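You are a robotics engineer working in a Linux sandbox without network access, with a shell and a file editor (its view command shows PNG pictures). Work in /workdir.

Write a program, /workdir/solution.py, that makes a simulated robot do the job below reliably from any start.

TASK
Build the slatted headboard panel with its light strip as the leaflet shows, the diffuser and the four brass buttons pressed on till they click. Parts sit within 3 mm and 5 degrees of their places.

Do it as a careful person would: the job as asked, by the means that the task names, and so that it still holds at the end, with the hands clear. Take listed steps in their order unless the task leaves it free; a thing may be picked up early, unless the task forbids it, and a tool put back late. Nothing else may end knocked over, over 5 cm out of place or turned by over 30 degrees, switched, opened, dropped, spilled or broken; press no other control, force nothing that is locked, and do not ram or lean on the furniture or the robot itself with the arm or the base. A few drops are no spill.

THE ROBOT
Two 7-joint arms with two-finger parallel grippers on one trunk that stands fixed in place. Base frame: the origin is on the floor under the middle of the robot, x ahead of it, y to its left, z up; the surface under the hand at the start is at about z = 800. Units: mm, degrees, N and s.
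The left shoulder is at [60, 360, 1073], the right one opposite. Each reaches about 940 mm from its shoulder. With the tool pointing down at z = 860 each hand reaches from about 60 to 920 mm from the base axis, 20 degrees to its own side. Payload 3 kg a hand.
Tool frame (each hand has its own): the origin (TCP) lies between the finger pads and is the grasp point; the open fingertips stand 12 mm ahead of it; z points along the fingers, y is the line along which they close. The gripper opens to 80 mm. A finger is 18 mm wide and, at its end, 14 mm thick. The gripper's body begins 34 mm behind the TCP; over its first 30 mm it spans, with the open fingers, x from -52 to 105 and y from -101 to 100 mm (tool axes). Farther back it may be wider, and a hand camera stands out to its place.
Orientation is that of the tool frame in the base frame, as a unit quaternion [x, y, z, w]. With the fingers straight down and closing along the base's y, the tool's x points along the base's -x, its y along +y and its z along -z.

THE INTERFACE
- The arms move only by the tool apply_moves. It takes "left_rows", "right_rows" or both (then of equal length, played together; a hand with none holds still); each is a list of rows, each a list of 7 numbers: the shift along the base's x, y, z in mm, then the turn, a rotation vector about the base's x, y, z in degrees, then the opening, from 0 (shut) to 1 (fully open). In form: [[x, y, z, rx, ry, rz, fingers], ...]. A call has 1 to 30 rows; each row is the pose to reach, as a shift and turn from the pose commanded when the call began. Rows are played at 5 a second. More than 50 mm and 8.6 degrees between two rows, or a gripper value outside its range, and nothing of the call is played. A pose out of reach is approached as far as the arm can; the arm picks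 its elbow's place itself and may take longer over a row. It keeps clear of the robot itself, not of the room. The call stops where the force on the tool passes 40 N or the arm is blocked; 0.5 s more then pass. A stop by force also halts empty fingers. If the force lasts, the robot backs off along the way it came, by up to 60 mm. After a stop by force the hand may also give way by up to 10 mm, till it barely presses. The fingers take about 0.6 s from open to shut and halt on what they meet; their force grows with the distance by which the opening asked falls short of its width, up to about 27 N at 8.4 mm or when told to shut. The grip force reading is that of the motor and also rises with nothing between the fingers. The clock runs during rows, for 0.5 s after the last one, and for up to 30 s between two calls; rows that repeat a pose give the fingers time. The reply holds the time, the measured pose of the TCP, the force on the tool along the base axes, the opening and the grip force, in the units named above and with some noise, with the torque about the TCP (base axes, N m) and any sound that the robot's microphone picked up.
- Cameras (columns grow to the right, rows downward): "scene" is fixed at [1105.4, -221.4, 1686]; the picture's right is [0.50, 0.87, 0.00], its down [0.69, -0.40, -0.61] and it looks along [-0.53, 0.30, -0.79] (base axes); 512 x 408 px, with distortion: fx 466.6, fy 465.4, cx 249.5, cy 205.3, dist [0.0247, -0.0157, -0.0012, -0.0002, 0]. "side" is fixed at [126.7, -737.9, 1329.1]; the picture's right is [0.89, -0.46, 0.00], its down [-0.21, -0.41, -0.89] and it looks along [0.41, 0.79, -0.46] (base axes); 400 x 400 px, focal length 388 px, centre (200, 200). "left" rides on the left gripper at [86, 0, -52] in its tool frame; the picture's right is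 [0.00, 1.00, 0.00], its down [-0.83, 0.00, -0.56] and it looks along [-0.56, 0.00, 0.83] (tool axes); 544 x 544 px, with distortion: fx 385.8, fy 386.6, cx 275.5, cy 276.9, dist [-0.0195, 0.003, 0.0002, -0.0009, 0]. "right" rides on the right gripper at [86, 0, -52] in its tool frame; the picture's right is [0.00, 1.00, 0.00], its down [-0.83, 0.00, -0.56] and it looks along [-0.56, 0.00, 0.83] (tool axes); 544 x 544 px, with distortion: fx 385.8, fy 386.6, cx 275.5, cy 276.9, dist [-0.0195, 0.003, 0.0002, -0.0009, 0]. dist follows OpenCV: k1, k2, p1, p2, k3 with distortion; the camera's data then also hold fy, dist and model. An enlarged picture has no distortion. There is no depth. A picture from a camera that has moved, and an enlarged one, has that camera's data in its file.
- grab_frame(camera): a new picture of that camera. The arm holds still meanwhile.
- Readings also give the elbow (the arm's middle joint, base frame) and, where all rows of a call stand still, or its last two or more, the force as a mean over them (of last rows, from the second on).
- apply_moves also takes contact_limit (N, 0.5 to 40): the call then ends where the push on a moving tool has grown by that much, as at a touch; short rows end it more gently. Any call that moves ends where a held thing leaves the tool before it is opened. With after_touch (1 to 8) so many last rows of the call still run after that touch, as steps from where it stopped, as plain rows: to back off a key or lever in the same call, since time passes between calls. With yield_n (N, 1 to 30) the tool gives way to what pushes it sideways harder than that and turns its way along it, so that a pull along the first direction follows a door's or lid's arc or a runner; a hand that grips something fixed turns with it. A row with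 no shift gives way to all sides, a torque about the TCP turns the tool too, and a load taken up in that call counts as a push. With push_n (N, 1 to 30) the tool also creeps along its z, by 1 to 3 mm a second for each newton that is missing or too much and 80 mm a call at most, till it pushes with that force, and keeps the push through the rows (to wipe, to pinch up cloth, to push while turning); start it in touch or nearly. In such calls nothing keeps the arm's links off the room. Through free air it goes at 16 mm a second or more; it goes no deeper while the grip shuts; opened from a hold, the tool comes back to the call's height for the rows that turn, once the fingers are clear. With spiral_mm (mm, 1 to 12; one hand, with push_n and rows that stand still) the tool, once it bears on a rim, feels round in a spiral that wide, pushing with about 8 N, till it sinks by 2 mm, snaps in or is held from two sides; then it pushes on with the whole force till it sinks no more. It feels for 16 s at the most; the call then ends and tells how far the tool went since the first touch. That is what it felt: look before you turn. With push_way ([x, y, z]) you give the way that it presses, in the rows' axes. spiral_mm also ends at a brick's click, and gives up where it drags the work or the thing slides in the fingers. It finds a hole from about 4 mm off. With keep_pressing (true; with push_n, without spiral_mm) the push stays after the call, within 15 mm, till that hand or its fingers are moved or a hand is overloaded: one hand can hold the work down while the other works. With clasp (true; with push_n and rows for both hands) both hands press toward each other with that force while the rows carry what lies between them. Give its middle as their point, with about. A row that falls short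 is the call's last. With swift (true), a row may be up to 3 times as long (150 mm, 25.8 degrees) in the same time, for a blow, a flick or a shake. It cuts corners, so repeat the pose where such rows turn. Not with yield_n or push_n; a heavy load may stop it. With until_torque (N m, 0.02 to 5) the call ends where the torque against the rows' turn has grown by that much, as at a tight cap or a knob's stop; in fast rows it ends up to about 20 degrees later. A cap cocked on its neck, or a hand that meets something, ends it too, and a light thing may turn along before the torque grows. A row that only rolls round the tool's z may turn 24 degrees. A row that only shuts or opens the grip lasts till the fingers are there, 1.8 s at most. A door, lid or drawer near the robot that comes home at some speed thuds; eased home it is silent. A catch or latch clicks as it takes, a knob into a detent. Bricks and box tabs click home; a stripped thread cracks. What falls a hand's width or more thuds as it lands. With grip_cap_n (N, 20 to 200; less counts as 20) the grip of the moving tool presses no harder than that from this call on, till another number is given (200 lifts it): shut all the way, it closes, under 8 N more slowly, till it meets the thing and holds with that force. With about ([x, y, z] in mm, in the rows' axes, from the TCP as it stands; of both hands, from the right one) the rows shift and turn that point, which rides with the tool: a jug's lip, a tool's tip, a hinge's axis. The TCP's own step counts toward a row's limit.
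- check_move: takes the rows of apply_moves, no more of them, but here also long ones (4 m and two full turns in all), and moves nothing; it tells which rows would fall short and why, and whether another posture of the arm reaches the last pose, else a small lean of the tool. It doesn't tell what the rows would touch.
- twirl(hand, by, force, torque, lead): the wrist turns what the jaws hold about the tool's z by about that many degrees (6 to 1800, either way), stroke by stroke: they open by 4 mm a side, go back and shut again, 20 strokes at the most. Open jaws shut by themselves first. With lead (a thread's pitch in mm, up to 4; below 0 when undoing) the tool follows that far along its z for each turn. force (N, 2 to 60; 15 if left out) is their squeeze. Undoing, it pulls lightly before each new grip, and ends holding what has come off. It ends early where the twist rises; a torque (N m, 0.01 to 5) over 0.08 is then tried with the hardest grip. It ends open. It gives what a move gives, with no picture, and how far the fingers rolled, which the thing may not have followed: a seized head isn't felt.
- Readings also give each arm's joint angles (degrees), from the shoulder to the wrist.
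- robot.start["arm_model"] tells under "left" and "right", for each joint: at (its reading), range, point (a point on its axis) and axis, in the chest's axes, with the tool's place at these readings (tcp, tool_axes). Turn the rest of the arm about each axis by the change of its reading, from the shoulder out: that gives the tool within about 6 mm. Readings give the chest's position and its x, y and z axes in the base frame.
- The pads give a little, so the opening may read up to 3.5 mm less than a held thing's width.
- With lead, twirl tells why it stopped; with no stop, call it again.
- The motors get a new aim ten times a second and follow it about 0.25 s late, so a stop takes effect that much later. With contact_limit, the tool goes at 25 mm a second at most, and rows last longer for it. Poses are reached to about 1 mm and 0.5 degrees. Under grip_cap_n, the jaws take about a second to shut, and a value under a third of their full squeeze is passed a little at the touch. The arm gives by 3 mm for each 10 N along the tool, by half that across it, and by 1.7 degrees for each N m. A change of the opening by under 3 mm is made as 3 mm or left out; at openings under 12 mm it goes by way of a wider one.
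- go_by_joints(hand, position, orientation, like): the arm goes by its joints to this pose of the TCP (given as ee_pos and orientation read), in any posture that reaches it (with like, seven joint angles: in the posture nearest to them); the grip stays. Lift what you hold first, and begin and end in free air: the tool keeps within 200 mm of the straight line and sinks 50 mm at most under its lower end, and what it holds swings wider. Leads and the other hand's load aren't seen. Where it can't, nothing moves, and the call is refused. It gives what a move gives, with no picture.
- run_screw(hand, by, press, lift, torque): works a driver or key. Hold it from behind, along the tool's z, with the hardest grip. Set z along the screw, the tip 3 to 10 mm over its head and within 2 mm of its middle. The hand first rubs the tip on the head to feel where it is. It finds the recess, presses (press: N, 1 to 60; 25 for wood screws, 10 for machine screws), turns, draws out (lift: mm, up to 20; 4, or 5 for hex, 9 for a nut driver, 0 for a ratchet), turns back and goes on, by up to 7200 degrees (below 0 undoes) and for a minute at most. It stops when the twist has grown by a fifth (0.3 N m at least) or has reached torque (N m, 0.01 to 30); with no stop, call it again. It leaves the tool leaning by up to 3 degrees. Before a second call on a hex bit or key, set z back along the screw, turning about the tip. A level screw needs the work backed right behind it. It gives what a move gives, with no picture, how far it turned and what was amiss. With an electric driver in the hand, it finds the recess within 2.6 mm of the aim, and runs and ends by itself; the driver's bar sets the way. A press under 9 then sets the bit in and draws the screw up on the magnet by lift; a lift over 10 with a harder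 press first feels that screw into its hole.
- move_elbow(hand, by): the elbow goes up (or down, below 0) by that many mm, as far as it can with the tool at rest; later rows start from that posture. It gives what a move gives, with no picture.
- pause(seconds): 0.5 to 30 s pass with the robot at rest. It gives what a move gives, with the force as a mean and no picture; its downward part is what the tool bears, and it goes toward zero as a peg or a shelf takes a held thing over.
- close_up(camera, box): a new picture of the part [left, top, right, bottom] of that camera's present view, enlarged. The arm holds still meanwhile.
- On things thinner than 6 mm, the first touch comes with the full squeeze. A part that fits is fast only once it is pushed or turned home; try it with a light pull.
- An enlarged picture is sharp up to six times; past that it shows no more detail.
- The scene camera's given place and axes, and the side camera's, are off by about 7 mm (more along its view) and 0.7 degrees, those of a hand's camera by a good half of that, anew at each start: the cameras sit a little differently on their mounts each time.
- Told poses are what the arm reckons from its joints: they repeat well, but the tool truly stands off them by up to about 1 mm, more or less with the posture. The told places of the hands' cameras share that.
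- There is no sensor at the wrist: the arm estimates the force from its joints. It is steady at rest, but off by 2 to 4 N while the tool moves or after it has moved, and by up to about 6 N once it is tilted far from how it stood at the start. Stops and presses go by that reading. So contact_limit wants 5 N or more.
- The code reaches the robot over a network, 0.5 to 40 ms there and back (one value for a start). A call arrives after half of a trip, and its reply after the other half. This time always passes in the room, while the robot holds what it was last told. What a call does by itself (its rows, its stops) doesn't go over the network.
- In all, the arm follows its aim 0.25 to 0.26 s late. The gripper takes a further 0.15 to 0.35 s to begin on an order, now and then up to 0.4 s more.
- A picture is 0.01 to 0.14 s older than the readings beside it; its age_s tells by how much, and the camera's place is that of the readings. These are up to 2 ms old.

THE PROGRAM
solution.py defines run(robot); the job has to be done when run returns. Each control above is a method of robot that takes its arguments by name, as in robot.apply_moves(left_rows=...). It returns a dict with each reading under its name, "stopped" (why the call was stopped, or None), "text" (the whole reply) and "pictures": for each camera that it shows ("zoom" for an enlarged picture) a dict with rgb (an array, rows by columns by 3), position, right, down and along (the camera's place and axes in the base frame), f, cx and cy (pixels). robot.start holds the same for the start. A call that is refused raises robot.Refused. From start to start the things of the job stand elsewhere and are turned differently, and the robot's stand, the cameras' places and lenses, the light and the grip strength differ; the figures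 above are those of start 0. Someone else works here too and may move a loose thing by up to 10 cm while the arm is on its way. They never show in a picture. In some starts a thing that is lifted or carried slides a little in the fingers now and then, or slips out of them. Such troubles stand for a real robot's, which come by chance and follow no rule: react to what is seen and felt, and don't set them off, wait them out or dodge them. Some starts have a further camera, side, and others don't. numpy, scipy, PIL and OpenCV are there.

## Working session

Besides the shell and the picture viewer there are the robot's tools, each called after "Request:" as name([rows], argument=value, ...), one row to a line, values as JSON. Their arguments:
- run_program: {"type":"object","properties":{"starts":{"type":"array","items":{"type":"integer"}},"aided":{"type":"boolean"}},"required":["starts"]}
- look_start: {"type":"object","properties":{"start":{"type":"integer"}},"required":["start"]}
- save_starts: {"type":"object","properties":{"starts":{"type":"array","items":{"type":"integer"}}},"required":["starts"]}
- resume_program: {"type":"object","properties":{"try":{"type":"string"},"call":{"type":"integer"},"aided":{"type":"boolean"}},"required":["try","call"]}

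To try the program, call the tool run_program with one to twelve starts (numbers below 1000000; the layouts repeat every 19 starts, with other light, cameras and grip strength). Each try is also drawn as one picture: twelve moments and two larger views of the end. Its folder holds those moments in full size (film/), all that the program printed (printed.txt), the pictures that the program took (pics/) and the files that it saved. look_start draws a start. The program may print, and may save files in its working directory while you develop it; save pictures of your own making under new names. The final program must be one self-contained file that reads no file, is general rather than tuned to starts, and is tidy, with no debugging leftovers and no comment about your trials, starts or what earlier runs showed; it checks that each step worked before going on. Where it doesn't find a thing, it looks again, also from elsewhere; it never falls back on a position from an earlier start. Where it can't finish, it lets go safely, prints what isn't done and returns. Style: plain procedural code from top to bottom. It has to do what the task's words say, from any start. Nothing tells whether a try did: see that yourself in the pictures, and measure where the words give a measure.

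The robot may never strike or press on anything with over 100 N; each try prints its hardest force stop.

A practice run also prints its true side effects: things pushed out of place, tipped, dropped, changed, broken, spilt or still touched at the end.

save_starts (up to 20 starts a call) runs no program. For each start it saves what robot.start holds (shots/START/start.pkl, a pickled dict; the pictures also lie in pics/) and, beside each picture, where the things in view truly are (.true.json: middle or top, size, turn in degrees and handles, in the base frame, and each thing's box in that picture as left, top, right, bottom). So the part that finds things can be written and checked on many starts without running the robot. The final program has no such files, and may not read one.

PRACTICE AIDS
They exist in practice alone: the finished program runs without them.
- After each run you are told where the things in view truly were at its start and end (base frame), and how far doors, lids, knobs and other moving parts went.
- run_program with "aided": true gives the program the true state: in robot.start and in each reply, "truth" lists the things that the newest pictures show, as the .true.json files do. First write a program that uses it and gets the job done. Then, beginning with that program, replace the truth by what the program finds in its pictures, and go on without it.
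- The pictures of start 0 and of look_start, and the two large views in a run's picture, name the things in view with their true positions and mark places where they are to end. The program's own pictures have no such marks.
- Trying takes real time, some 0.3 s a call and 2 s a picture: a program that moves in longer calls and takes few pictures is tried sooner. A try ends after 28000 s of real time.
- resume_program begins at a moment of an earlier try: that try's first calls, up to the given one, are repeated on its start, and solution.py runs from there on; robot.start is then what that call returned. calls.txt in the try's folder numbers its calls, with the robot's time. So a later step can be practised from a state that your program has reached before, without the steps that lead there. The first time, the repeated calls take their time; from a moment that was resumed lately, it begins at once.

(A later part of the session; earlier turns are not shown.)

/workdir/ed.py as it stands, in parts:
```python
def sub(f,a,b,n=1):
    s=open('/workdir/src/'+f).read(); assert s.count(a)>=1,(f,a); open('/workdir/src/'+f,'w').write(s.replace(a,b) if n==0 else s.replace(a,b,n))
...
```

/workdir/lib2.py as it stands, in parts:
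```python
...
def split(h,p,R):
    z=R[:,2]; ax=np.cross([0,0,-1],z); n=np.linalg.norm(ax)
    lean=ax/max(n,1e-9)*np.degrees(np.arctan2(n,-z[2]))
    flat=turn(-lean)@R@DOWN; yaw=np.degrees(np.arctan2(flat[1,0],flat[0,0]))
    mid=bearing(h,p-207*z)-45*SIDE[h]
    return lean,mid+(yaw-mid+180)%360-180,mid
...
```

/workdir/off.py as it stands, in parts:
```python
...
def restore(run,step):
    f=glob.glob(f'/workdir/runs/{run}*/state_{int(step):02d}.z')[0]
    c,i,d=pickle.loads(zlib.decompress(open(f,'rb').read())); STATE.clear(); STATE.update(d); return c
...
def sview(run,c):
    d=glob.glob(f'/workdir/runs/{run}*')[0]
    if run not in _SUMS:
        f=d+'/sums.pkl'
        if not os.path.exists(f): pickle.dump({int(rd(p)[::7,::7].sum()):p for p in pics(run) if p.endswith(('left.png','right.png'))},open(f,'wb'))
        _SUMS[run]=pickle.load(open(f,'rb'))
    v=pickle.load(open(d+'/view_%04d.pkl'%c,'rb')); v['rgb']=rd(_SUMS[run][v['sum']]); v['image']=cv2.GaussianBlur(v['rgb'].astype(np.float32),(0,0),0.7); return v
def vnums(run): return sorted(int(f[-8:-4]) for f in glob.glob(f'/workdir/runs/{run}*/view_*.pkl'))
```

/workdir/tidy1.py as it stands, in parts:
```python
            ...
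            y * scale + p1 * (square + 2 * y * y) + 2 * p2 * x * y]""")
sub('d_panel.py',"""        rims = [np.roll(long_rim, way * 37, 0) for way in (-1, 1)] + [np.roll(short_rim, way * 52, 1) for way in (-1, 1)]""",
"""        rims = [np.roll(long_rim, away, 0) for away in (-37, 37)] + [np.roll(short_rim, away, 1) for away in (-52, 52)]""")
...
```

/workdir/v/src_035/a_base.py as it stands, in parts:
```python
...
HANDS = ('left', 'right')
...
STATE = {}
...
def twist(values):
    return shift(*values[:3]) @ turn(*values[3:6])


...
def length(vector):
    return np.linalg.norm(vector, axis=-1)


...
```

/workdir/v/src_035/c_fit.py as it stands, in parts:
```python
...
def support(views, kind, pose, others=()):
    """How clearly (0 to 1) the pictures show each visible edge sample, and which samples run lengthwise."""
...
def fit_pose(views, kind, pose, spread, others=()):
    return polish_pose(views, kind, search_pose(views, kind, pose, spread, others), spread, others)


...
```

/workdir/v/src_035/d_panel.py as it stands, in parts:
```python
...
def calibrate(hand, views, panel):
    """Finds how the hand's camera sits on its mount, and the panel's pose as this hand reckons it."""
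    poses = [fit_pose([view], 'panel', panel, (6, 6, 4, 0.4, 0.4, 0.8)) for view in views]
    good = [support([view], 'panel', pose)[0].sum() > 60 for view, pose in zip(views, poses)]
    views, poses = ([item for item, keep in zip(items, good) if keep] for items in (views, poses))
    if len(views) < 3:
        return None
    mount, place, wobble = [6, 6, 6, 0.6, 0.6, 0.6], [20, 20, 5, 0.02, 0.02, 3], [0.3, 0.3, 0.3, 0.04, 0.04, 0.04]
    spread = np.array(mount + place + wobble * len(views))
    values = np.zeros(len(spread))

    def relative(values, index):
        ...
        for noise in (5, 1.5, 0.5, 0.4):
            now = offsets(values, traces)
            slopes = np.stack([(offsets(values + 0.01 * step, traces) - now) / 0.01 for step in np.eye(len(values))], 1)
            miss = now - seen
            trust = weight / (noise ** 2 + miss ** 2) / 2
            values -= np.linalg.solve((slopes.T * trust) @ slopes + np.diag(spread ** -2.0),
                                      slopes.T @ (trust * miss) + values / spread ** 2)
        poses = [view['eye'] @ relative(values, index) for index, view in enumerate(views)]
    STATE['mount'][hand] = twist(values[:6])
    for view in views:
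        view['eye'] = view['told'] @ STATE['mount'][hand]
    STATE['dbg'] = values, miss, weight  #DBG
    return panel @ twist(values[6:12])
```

View /workdir/v/a.png

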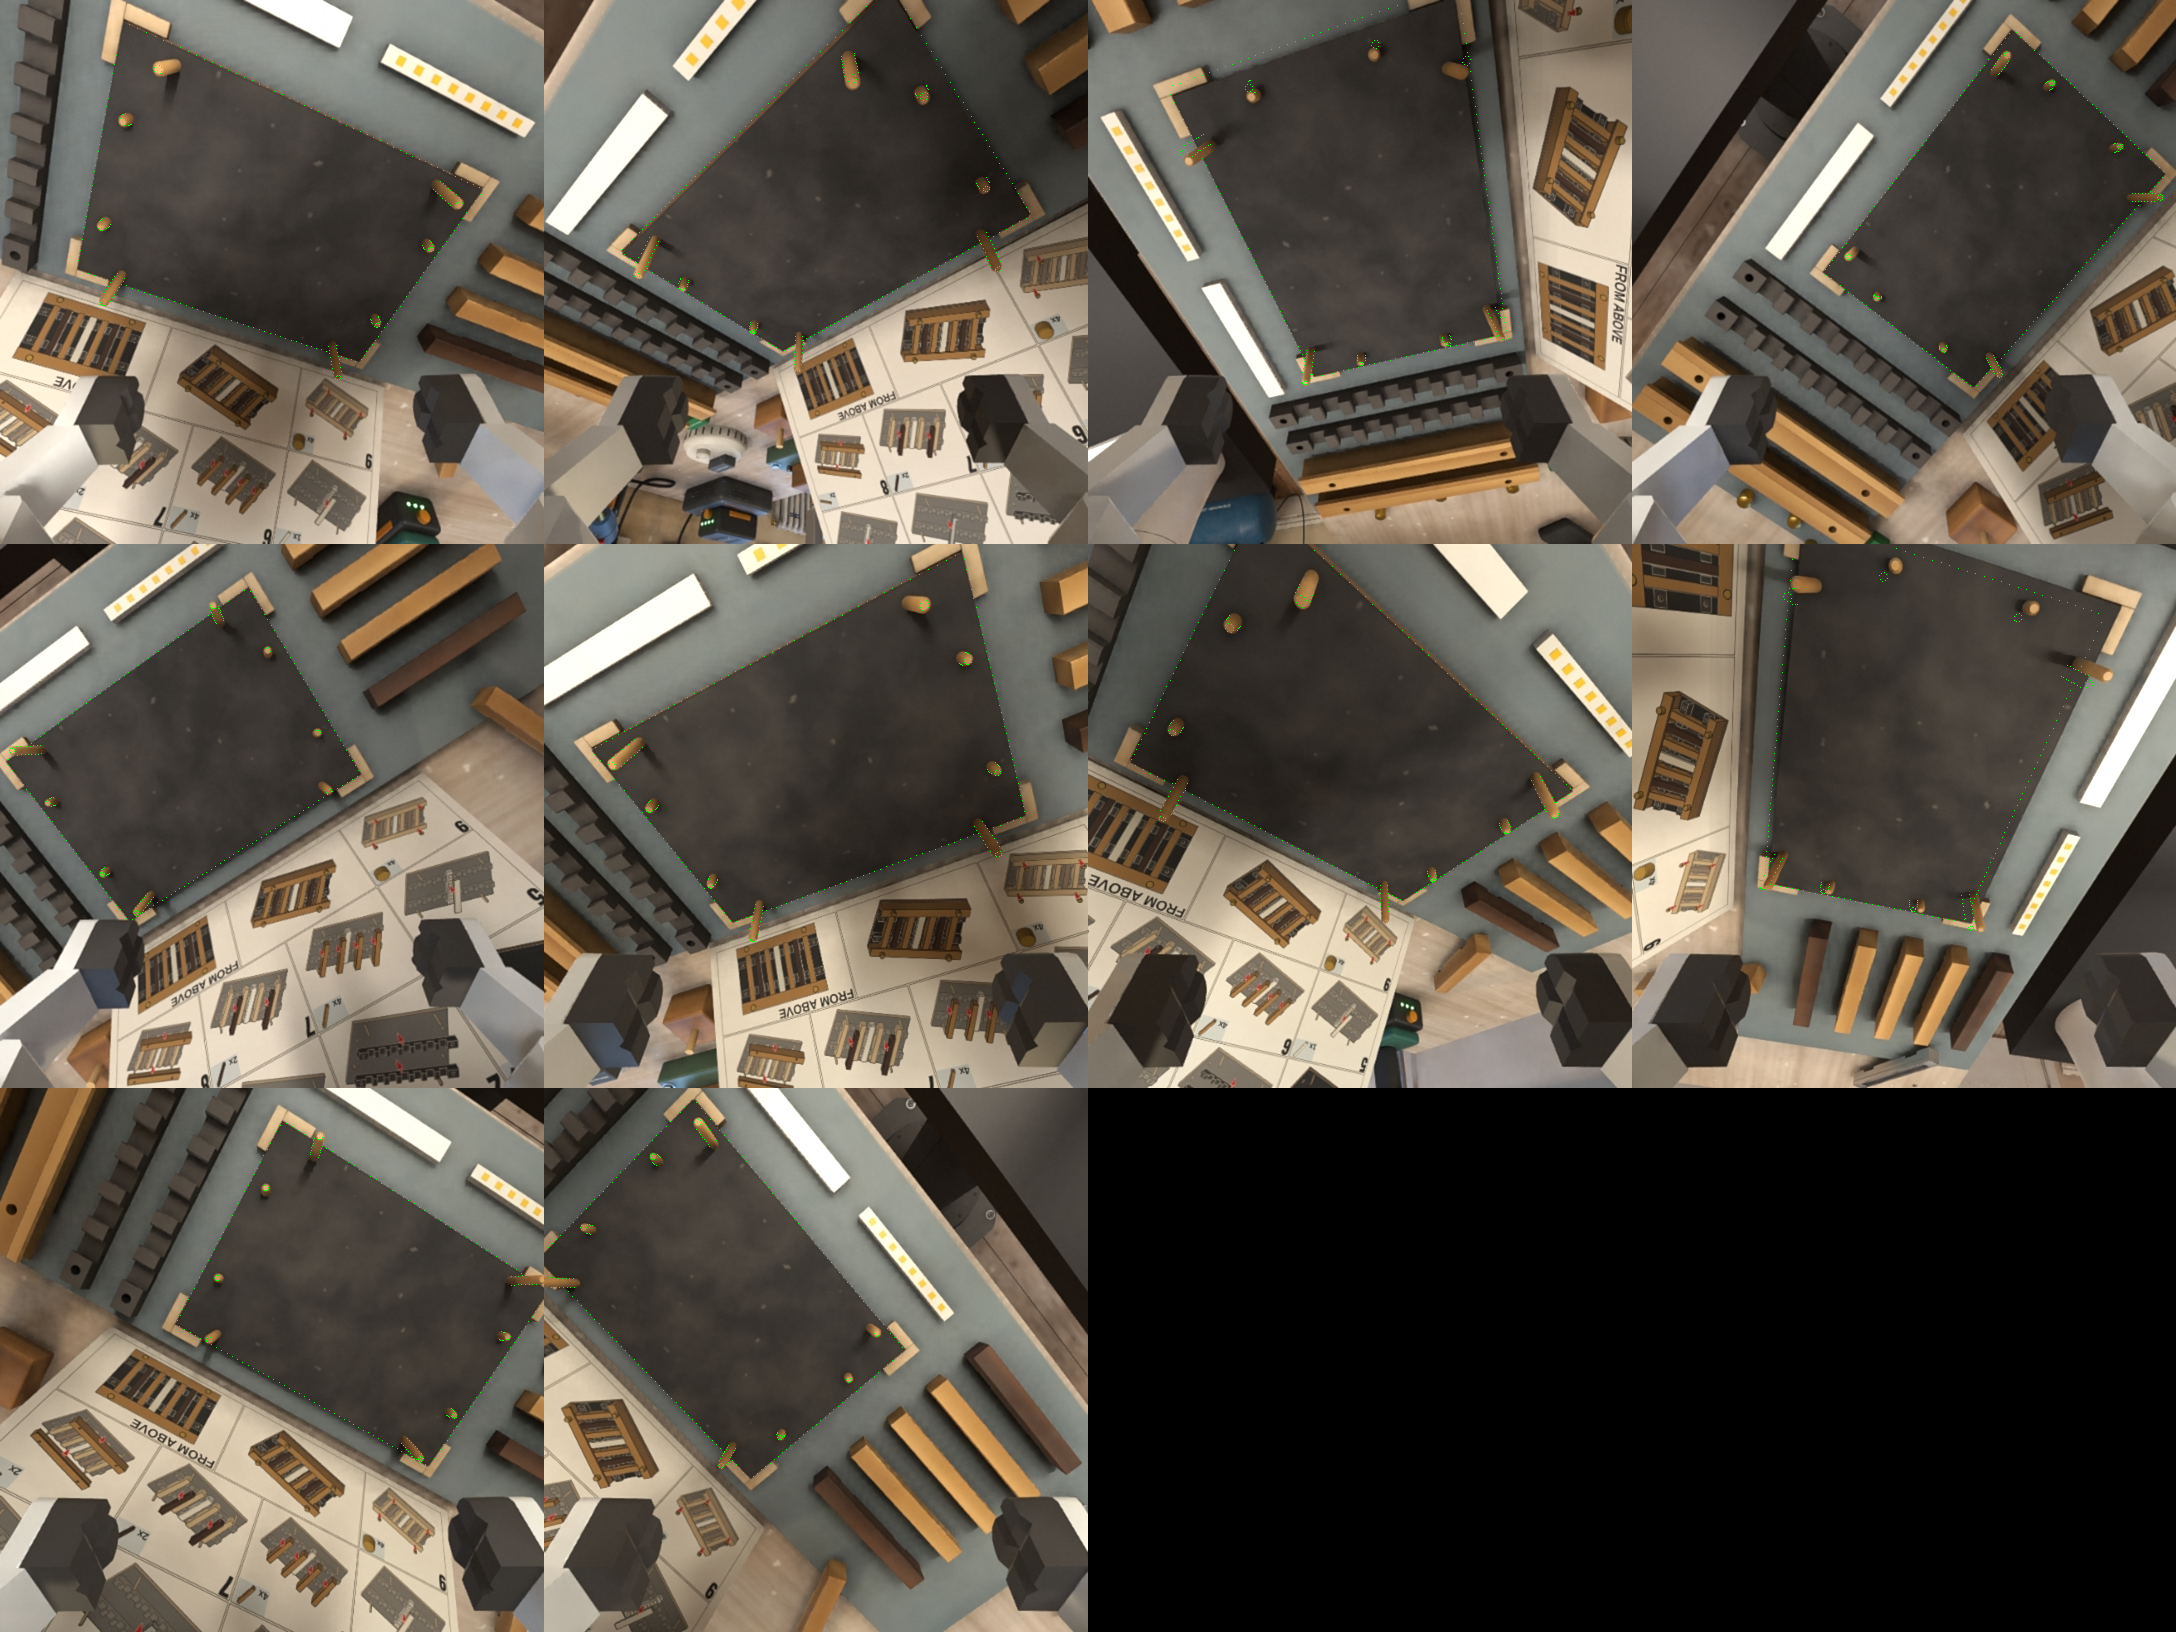

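```bash
cd /workdir; export OMP_NUM_THREADS=1; grep -h "  assembly" runs/0[23]*/log.txt | awk '{print $NF}' | sort -n | head -20 | tr '\n' ' '; grep -h "  assembly" runs/0[23]*/log.txt | wc -l; grep -E "  assembly.* 0\.[0-5][0-9]?$" runs/0[23]*/log.txt | cut -c1-150
cat > e5.py <<'EOF'
from ed import *
sub('d_panel.py','''    poses = [fit_pose([view], 'panel', panel, (6, 6, 4, 0.4, 0.4, 0.8)) for view in views]
''','''    poses = [fit_pose([view], 'panel', panel, (6, 6, 7, 0.4, 0.4, 0.8)) for view in views]
''')
sub('d_panel.py','''    STATE['mount'][hand] = twist(values[:6])
    for view in views:
        view['eye'] = view['told'] @ STATE['mount'][hand]
''','''    STATE['mount'][hand] = twist(values[:6])
''')
sub('d_panel.py','''    poses = [fit_pose([view]''','''    views = [{**view, 'eye': view['told'] @ STATE['mount'][hand]} for view in views]
    poses = [fit_pose([view]''')
EOF
python e5.py; cat > t54.py <<'EOF'
from off import *
import sys,re
for run in sorted(os.path.basename(os.path.dirname(d)) for a in sys.argv[1:] for d in glob.glob('runs/'+a+'*/state_00.z')):
    restore(run,0); N=vnums(run); L=open(f'runs/{run}/log.txt').read()
    C=re.findall(r'\[(\d+)\] calibrated \w+ \d \[(.*?)\]',L); out=[]; Ps=[]
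    if len(C)<2: continue
    for hand,(end,old) in zip(HANDS,C):
        old=np.array(old.split(),float); V=[sview(run,n) for n in N if n<=int(end)][-5:]; STATE['mount'][hand]=np.eye(4); P=np.eye(4); zs=[]
        for i in range(3):
            P=calibrate(hand,V,P); zs.append(P[:3,3].copy())
        s=min(support([{**v,'eye':v['told']@STATE['mount'][hand]}],'panel',P)[0].mean() for v in V)
        out.append('z %5.1f>%5.1f %5.1f %5.1f d %.1f %.1f s %.2f'%(old[8],zs[0][2],zs[1][2],zs[2][2],length(zs[1]-zs[0]),length(zs[2]-zs[1]),s)); Ps.append((old[6:9],zs[1]))
    print(run[:3],run[-3:],' | '.join(out),'| LR %.1f>%.1f'%(length(Ps[0][0]-Ps[1][0]),length(Ps[0][1]-Ps[1][1])),flush=True)
EOF
python t54.py 035 028 > v/o1.txt & python t54.py 032 033 > v/o2.txt; wait; cat v/o1.txt v/o2.txt
```

```text
0.17 0.17 0.18 0.18 0.18 0.18 0.18 0.19 0.19 0.2 0.2 0.2 0.21 0.21 0.21 0.21 0.21 0.22 0.22 0.22 1459
runs/021_start120/log.txt:[355]   assembly [ 1.99 -3.69  0.63] -0.11 0.22
runs/021_start120/log.txt:[365]   assembly [-2.33 -4.26  0.12] -0.11 0.21
runs/021_start120/log.txt:[377]   assembly [-2.81 -4.08  0.28] -0.13 0.21
runs/021_start120/log.txt:[408]   assembly [ 3.66 -3.52  0.34] 0.05 0.21
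runs/021_start120/log.txt:[420]   assembly [ 2.18 -3.6   0.39] -0.05 0.22
runs/021_start120/log.txt:[433]   assembly [ 2.84 -3.46  0.38] -0.04 0.21
runs/021_start120/log.txt:[483]   assembly [-3.5  -2.78 -0.4 ] 0.07 0.21
runs/021_start120/log.txt:[488]   assembly [ 2.24 -3.92 -0.39] -0.07 0.18
runs/021_start120/log.txt:[493]   assembly [ 3.25 -4.97  0.04] -0.15 0.18
runs/021_start120/log.txt:[518]   assembly [-0.43  1.05  0.06] -0.15 0.2
runs/021_start120/log.txt:[523]   assembly [ 0.24 -4.06  0.92] 0.13 0.18
runs/021_start120/log.txt:[528]   assembly [ 1.83 -4.11  0.01] -0.06 0.17
runs/021_start120/log.txt:[583]   assembly [ 3.26 -3.62  0.41] -0.29 0.18
runs/021_start120/log.txt:[588]   assembly [ 4.5   3.87 -0.07] 0.13 0.19
runs/021_start120/log.txt:[593]   assembly [ 2.04 -1.71  0.04] -0.15 0.2
runs/021_start120/log.txt:[642]   assembly [1.93 3.87 0.21] 0.15 0.18
runs/021_start120/log.txt:[647]   assembly [ 2.15 -2.63 -0.26] 0.08 0.17
runs/021_start120/log.txt:[652]   assembly [-4.56 -2.3   0.33] -0.0 0.19
runs/021_start126/log.txt:[108]   assembly [1.13 0.85 1.2 ] -0.06 0.57
runs/021_start126/log.txt:[242]   assembly [0.03 0.5  0.75] -0.01 0.56
runs/032_start140/log.txt:[212]   assembly [-1.37 -1.17  0.71] 0.02 0.58
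runs/032_start150/log.txt:[214]   assembly [-1.39 -0.35  0.61] 0.08 0.59
runs/032_start150/log.txt:[380]   assembly [-1.89 -4.34  0.7 ] -0.11 0.26
runs/032_start150/log.txt:[386]   assembly [ 0.26 -4.28  0.73] 0.11 0.24
runs/032_start150/log.txt:[417]   assembly [-0.23 -4.22  0.62] -0.05 0.25
runs/032_start150/log.txt:[424]   assembly [-1.33 -5.15  0.  ] 0.09 0.24
runs/032_start150/log.txt:[431]   assembly [-0.36 -6.09 -0.06] -0.16 0.26
runs/032_start150/log.txt:[462]   assembly [ 1.34 -3.26  1.56] -0.2 0.25
runs/032_start150/log.txt:[469]   assembly [-1.78 -5.11 -0.14] 0.24 0.25
runs/032_start150/log.txt:[476]   assembly [ 1.42 -4.88 -0.14] 0.14 0.24
runs/032_start150/log.txt:[505]   assembly [-0.5  -4.86  0.  ] -0.05 0.26
runs/032_start150/log.txt:[512]   assembly [-1.07 -4.52  0.27] 0.07 0.25
runs/032_start150/log.txt:[519]   assembly [ 3.9  -5.97  0.02] -0.46 0.26
runs/032_start150/log.txt:[566]   assembly [ 0.35 -4.08  0.84] -0.13 0.24
runs/032_start150/log.txt:[573]   assembly [-0.72 -0.71  0.34] 0.12 0.2
runs/032_start150/log.txt:[604]   assembly [ 0.66 -4.29  0.46] -0.14 0.26
runs/032_start150/log.txt:[612]   assembly [ 3.9  -4.45  0.34] 0.01 0.24
runs/032_start150/log.txt:[619]   assembly [ 2.99 -4.32  0.54] -0.06 0.24
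runs/032_start150/log.txt:[649]   assembly [-0.99 -4.07  0.91] -0.21 0.24
runs/032_start150/log.txt:[656]   assembly [ 0.21 -5.14  0.09] 0.19 0.24
runs/032_start150/log.txt:[663]   assembly [-2.66 -6.12 -0.27] -0.25 0.28
runs/032_start150/log.txt:[692]   assembly [-1.74 -4.68  0.44] -0.01 0.26
runs/032_start150/log.txt:[724]   assembly [-2.02 -4.36  0.88] 0.05 0.25
runs/032_start150/log.txt:[732]   assembly [ 3.86 -5.51 -0.5 ] 0.09 0.23
runs/032_start150/log.txt:[739]   assembly [-0.54 -2.49  0.49] 0.19 0.22
runs/032_start150/log.txt:[771]   assembly [-2.02 -3.69  1.25] -0.51 0.26
runs/032_start150/log.txt:[801]   assembly [-2.03 -4.8   0.21] 0.02 0.25
runs/032_start150/log.txt:[832]   assembly [-1.89 -3.85  1.13] -0.15 0.26
runs/032_start150/log.txt:[839]   assembly [-0.69 -4.84 -0.25] 0.08 0.25
runs/032_start150/log.txt:[846]   assembly [-2.34 -5.98 -0.32] -0.11 0.27
runs/032_start150/log.txt:[877]   assembly [-1.65 -4.36  0.46] -0.06 0.23
runs/032_start150/log.txt:[884]   assembly [-0.4  -4.7  -0.29] 0.03 0.24
runs/032_start150/log.txt:[891]   assembly [-2.91 -2.59 -0.19] 0.34 0.23
runs/035_start166/log.txt:[420]   assembly [-2.05  6.03  0.09] -0.01 0.27
runs/035_start166/log.txt:[432]   assembly [ 1.87  1.22 -0.31] 0.03 0.26
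028 133 z  -0.3> -0.3  -0.3  -0.3 d 0.0 0.0 s 0.86 | z   0.7>  0.6   0.7   0.7 d 0.1 0.0 s 0.85 | LR 1.2>1.3
028 134 z  -0.6> -0.6  -0.6  -0.6 d 0.0 0.0 s 0.85 | z  -0.4> -0.4  -0.4  -0.4 d 0.0 0.0 s 0.86 | LR 0.4>0.4
028 135 z  -0.2> -0.2  -0.2  -0.2 d 0.0 0.0 s 0.87 | z  -0.1> -0.1  -0.1  -0.1 d 0.0 0.0 s 0.85 | LR 0.7>0.7
028 136 z  -0.0> -0.0   0.0   0.0 d 0.1 0.0 s 0.84 | z  -0.2> -0.2  -0.3  -0.3 d 0.0 0.0 s 0.85 | LR 0.3>0.4
028 137 z  -0.6> -0.6  -0.6  -0.6 d 0.0 0.0 s 0.85 | z   0.8>  0.8   0.8   0.8 d 0.0 0.1 s 0.86 | LR 1.6>1.6
028 138 z  -0.5> -0.5  -0.5  -0.4 d 0.0 0.0 s 0.86 | z   0.8>  0.8   0.8   0.8 d 0.0 0.0 s 0.86 | LR 1.3>1.4
028 139 z   0.1>  0.1   0.1   0.2 d 0.0 0.0 s 0.82 | z   0.8>  0.8   0.8   0.9 d 0.1 0.0 s 0.88 | LR 0.6>0.7
028 140 z  -0.2> -0.2  -0.2  -0.2 d 0.0 0.0 s 0.82 | z   1.6>  1.6   1.6   1.6 d 0.1 0.0 s 0.86 | LR 2.2>2.3
028 141 z  -0.2> -0.2  -0.2  -0.2 d 0.0 0.0 s 0.86 | z  -0.3> -0.3  -0.4  -0.4 d 0.0 0.0 s 0.87 | LR 0.5>0.5
028 142 z   0.7>  0.7   0.7   0.6 d 0.0 0.0 s 0.80 | z  -1.1> -1.1  -1.2  -1.2 d 0.1 0.0 s 0.83 | LR 2.1>2.2
028 143 z   0.7>  0.7   0.7   0.7 d 0.0 0.0 s 0.83 | z   1.2>  1.2   1.2   1.2 d 0.0 0.0 s 0.90 | LR 0.6>0.6
028 144 z  -0.4> -0.4  -0.4  -0.4 d 0.0 0.0 s 0.88 | z  -0.0>  0.0  -0.0  -0.0 d 0.0 0.0 s 0.84 | LR 0.8>0.8
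035 131 z   0.1>  0.1   0.1   0.1 d 0.0 0.0 s 0.86 | z  -0.7> -0.7  -0.8  -0.8 d 0.0 0.0 s 0.88 | LR 1.3>1.3
035 164 z  -0.3> -0.4  -0.4  -0.3 d 0.0 0.0 s 0.83 | z   0.8>  0.8   0.9   0.9 d 0.0 0.0 s 0.82 | LR 1.2>1.3
035 165 z   0.2>  0.2   0.2   0.2 d 0.0 0.0 s 0.86 | z  -0.1> -0.1  -0.1  -0.1 d 0.0 0.0 s 0.88 | LR 0.6>0.6
035 166 z  -3.7> -1.1  -1.1  -1.1 d 0.0 0.0 s 0.87 | z   0.4>  0.3   0.4   0.3 d 0.0 0.0 s 0.88 | LR 4.7>2.0
035 167 z   0.3>  0.3   0.3   0.3 d 0.0 0.0 s 0.81 | z  -0.4> -0.4  -0.4  -0.4 d 0.0 0.0 s 0.87 | LR 1.2>1.2
035 168 z  -0.3> -0.3  -0.3  -0.3 d 0.0 0.0 s 0.85 | z  -0.0> -0.0   0.0  -0.0 d 0.0 0.0 s 0.83 | LR 0.7>0.7
035 169 z   0.1>  0.1   0.1   0.1 d 0.0 0.0 s 0.88 | z   0.3>  0.3   0.3   0.3 d 0.0 0.0 s 0.89 | LR 0.7>0.7
035 170 z  -1.0> -1.0  -1.0  -1.0 d 0.0 0.0 s 0.85 | z  -0.4> -0.4  -0.4  -0.4 d 0.0 0.0 s 0.84 | LR 0.7>0.7
035 171 z   0.2>  0.2   0.2   0.2 d 0.0 0.0 s 0.88 | z   1.1>  1.1   1.2   1.2 d 0.1 0.0 s 0.88 | LR 1.0>1.1
035 172 z  -1.2> -1.2  -1.2  -1.2 d 0.0 0.0 s 0.84 | z   0.4>  0.4   0.4   0.4 d 0.0 0.0 s 0.86 | LR 1.7>1.7
035 173 z  -0.9> -0.9  -0.9  -1.0 d 0.0 0.0 s 0.85 | z  -0.1> -0.1  -0.1  -0.1 d 0.0 0.0 s 0.87 | LR 0.9>0.9
035 174 z   0.2>  0.2   0.2   0.2 d 0.0 0.0 s 0.82 | z   0.3>  0.3   0.3   0.2 d 0.0 0.0 s 0.89 | LR 2.2>2.2
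032 140 z  -0.1> -0.1  -0.0  -0.0 d 0.0 0.0 s 0.84 | z   0.8>  0.8   0.8   0.8 d 0.0 0.0 s 0.87 | LR 1.6>1.6
032 145 z  -0.2> -0.2  -0.2  -0.2 d 0.0 0.0 s 0.88 | z   0.4>  0.4   0.4   0.4 d 0.0 0.0 s 0.87 | LR 1.4>1.4
032 146 z   0.0> -0.0   0.0  -0.0 d 0.0 0.0 s 0.87 | z   1.1>  1.1   1.2   1.2 d 0.0 0.0 s 0.88 | LR 1.2>1.2
032 147 z  -0.5> -0.4  -0.5  -0.5 d 0.1 0.0 s 0.81 | z   0.5>  0.5   0.5   0.5 d 0.0 0.0 s 0.80 | LR 1.6>1.7
032 148 z   0.3>  0.3   0.3   0.3 d 0.0 0.0 s 0.84 | z   0.1>  0.1   0.0   0.1 d 0.0 0.0 s 0.87 | LR 0.3>0.3
032 149 z   0.1>  0.1   0.1   0.1 d 0.0 0.0 s 0.86 | z   0.0>  0.0   0.0   0.0 d 0.0 0.0 s 0.83 | LR 0.7>0.7
032 150 z  -0.1> -0.1  -0.1  -0.1 d 0.0 0.0 s 0.79 | z  -1.0> -1.0  -1.0  -1.0 d 0.0 0.0 s 0.82 | LR 1.7>1.7
032 151 z  -0.5> -0.5  -0.5  -0.5 d 0.0 0.0 s 0.85 | z   0.4>  0.4   0.4   0.4 d 0.0 0.0 s 0.86 | LR 1.2>1.2
032 152 z  -1.3> -1.3  -1.4  -1.3 d 0.0 0.0 s 0.85 | z   1.1>  1.1   1.2   1.2 d 0.1 0.0 s 0.87 | LR 2.9>3.0
032 153 z  -0.5> -0.5  -0.5  -0.5 d 0.0 0.0 s 0.87 | z   0.7>  0.7   0.7   0.7 d 0.0 0.0 s 0.89 | LR 2.0>2.0
032 154 z  -1.1> -1.1  -1.1  -1.1 d 0.0 0.0 s 0.88 | z   1.0>  1.0   1.0   1.0 d 0.0 0.0 s 0.82 | LR 2.3>2.3
032 155 z  -1.3> -1.3  -1.3  -1.3 d 0.0 0.0 s 0.83 | z  -0.2> -0.3  -0.3  -0.4 d 0.0 0.1 s 0.81 | LR 1.8>1.8
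033 145 z   0.3>  0.3   0.3   0.3 d 0.0 0.0 s 0.88 | z   0.4>  0.4   0.4   0.4 d 0.0 0.0 s 0.88 | LR 1.2>1.2
033 146 z   0.4>  0.4   0.4   0.4 d 0.0 0.0 s 0.86 | z   1.8>  1.8   1.9   1.9 d 0.1 0.0 s 0.89 | LR 1.5>1.6
033 150 z  -0.4> -0.4  -0.4  -0.4 d 0.0 0.0 s 0.79 | z  -0.4> -0.4  -0.5  -0.4 d 0.1 0.1 s 0.81 | LR 1.4>1.4
033 153 z  -0.6> -0.6  -0.6  -0.6 d 0.0 0.0 s 0.85 | z   1.0>  1.0   1.0   1.0 d 0.0 0.0 s 0.89 | LR 2.2>2.3
033 156 z   0.4>  0.4   0.4   0.4 d 0.0 0.0 s 0.86 | z   0.1>  0.1   0.1   0.1 d 0.0 0.0 s 0.88 | LR 1.1>1.1
033 157 z  -0.1> -0.0  -0.1  -0.1 d 0.0 0.0 s 0.86 | z  -1.1> -1.1  -1.2  -1.2 d 0.1 0.0 s 0.88 | LR 1.3>1.4
033 158 z  -0.7> -0.7  -0.7  -0.7 d 0.0 0.0 s 0.88 | z   0.7>  0.7   0.8   0.8 d 0.0 0.0 s 0.78 | LR 1.7>1.7
033 159 z   0.1>  0.1   0.1   0.1 d 0.0 0.0 s 0.88 | z   0.1>  0.1   0.1   0.1 d 0.0 0.0 s 0.90 | LR 0.5>0.5
033 160 z  -0.0>  0.0   0.0   0.0 d 0.0 0.0 s 0.88 | z   1.2>  1.2   1.3   1.3 d 0.1 0.0 s 0.82 | LR 1.7>1.8
033 161 z   0.2>  0.2   0.2   0.2 d 0.0 0.0 s 0.82 | z   1.6>  1.6   1.8   1.8 d 0.2 0.0 s 0.80 | LR 1.8>2.0
033 162 z  -0.0> -0.0  -0.0  -0.1 d 0.0 0.0 s 0.84 | z   0.9>  0.9   1.0   1.0 d 0.1 0.0 s 0.83 | LR 1.4>1.4
033 163 z  -1.0> -1.0  -1.1  -1.1 d 0.0 0.0 s 0.87 | z  -0.4> -0.4  -0.5  -0.4 d 0.0 0.0 s 0.88 | LR 0.8>0.8
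```

```bash
cd /workdir; ls; wc -l src/*; cat src/d_panel.py
```

```text
build.py
d1.py
d2.py
d3.py
dbg.py
e1.py
e2.py
e3.py
e4.py
e5.py
ed.py
lay.py
lib0.py
lib1.py
lib2.py
m1.py
m2.py
m3.py
m4.py
off.py
p1.py
p2.py
p3.py
p4.py
p5.py
p6.py
p7.py
patch.py
pics
runs
shots
solution.py
src
start0
steps.py
summ.py
sv.py
sv2.py
t1.py
t10.py
t11.py
t12.py
t13.py
t14.py
t15.py
t16.py
t17.py
t18.py
t19.py
t2.py
t20.py
t21.py
t22.py
t23.py
t24.py
t25.py
t26.py
t27.py
t28.py
t29.py
t3.py
t30.py
t31.py
t32.py
t33.py
t34.py
t35.py
t36.py
t37.py
t38.py
t39.py
t4.py
t40.py
t41.py
t42.py
t43.py
t44.py
t45.py
t46.py
t47.py
t48.py
t48b.py
t49.py
t5.py
t50.py
t51.py
t52.py
t53.py
t54.py
t6.py
t7.py
t8.py
t9.py
tidy1.py
tools.py
unused.py
v
x_drag.py
x_drill.py
x_drop.py
x_exp.py
x_gun.py
x_short.py
x_unw.py
    78 src/a_base.py
   179 src/b_shapes.py
   207 src/c_fit.py
    60 src/d_panel.py
   288 src/e_find.py
    72 src/f_buttons.py
   291 src/g_arm.py
   274 src/h_survey.py
   257 src/i_plan.py
   246 src/j_handle.py
   186 src/k_seat.py
    60 src/z_run.py
  2198 total
# ---------------------------------------------------------------- the panel and the cameras' mounts

def spot_panel(view, middle):
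    """The panel is the dark rectangle with a bright rim. Returns its rough pose, or None."""
    step, half = 3.0, 420
    image, _, seen = top_view(view, middle, half, step)
    light = np.log(image.mean(2) + 8)
    best_score, best_pose = 0.25, None
    for yaw in range(-90, 90, 3):
        spin = cv2.getRotationMatrix2D((half / step, half / step), -yaw, 1)
        turned, shown = (cv2.warpAffine(layer.astype(np.float32), spin, seen.shape) for layer in (light, seen))
        inner = cv2.blur(turned, (96, 66))
        rough = np.sqrt(np.maximum(cv2.blur(turned ** 2, (96, 66)) - inner ** 2, 0))
        long_rim, short_rim = cv2.blur(turned, (100, 3)), cv2.blur(turned, (3, 70))
        rims = [np.roll(long_rim, away, 0) for away in (-37, 37)] + [np.roll(short_rim, away, 1) for away in (-52, 52)]
        score = (0.5 * np.min(rims, 0) + 0.5 * np.mean(rims, 0) - inner - rough) * (cv2.blur(shown, (104, 74)) > 0.9)
        row, column = np.unravel_index(score.argmax(), score.shape)
        if score.max() > best_score:
            best_score = score.max()
            best_pose = shift(*middle) @ turn(z=yaw) @ shift(row * step - half, column * step - half)
    return best_pose


def calibrate(hand, views, panel):
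    """Finds how the hand's camera sits on its mount, and the panel's pose as this hand reckons it."""
    views = [{**view, 'eye': view['told'] @ STATE['mount'][hand]} for view in views]
    poses = [fit_pose([view], 'panel', panel, (6, 6, 7, 0.4, 0.4, 0.8)) for view in views]
    good = [support([view], 'panel', pose)[0].sum() > 60 for view, pose in zip(views, poses)]
    views, poses = ([item for item, keep in zip(items, good) if keep] for items in (views, poses))
    if len(views) < 3:
        return None
    mount, place, wobble = [6, 6, 6, 0.6, 0.6, 0.6], [20, 20, 5, 0.02, 0.02, 3], [0.3, 0.3, 0.3, 0.04, 0.04, 0.04]
    spread = np.array(mount + place + wobble * len(views))
    values = np.zeros(len(spread))

    def relative(values, index):
        eye = views[index]['told'] @ twist(values[:6] + values[12 + 6 * index:18 + 6 * index])
        return inverse(eye) @ panel @ twist(values[6:12])

    def offsets(values, traces):
        moved = [pixels(trace['view'], apply(relative(values, index), trace['points'])) - trace['spots']
                 for index, trace in enumerate(traces)]
        return (np.vstack(moved) * np.vstack([trace['normal'] for trace in traces])).sum(1)

    for band in (1.5, 1.5, 1):
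        traces = [trace_edges(view, 'panel', pose, band) for view, pose in zip(views, poses)]
        seen, weight = np.hstack([nearest_crests(trace, band) for trace in traces])
        for noise in (5, 1.5, 0.5, 0.4):
            now = offsets(values, traces)
            slopes = np.stack([(offsets(values + 0.01 * step, traces) - now) / 0.01 for step in np.eye(len(values))], 1)
            miss = now - seen
            trust = weight / (noise ** 2 + miss ** 2) / 2
            values -= np.linalg.solve((slopes.T * trust) @ slopes + np.diag(spread ** -2.0),
                                      slopes.T @ (trust * miss) + values / spread ** 2)
        poses = [view['eye'] @ relative(values, index) for index, view in enumerate(views)]
    STATE['mount'][hand] = twist(values[:6])
    STATE['dbg'] = values, miss, weight  #DBG
    return panel @ twist(values[6:12])
```

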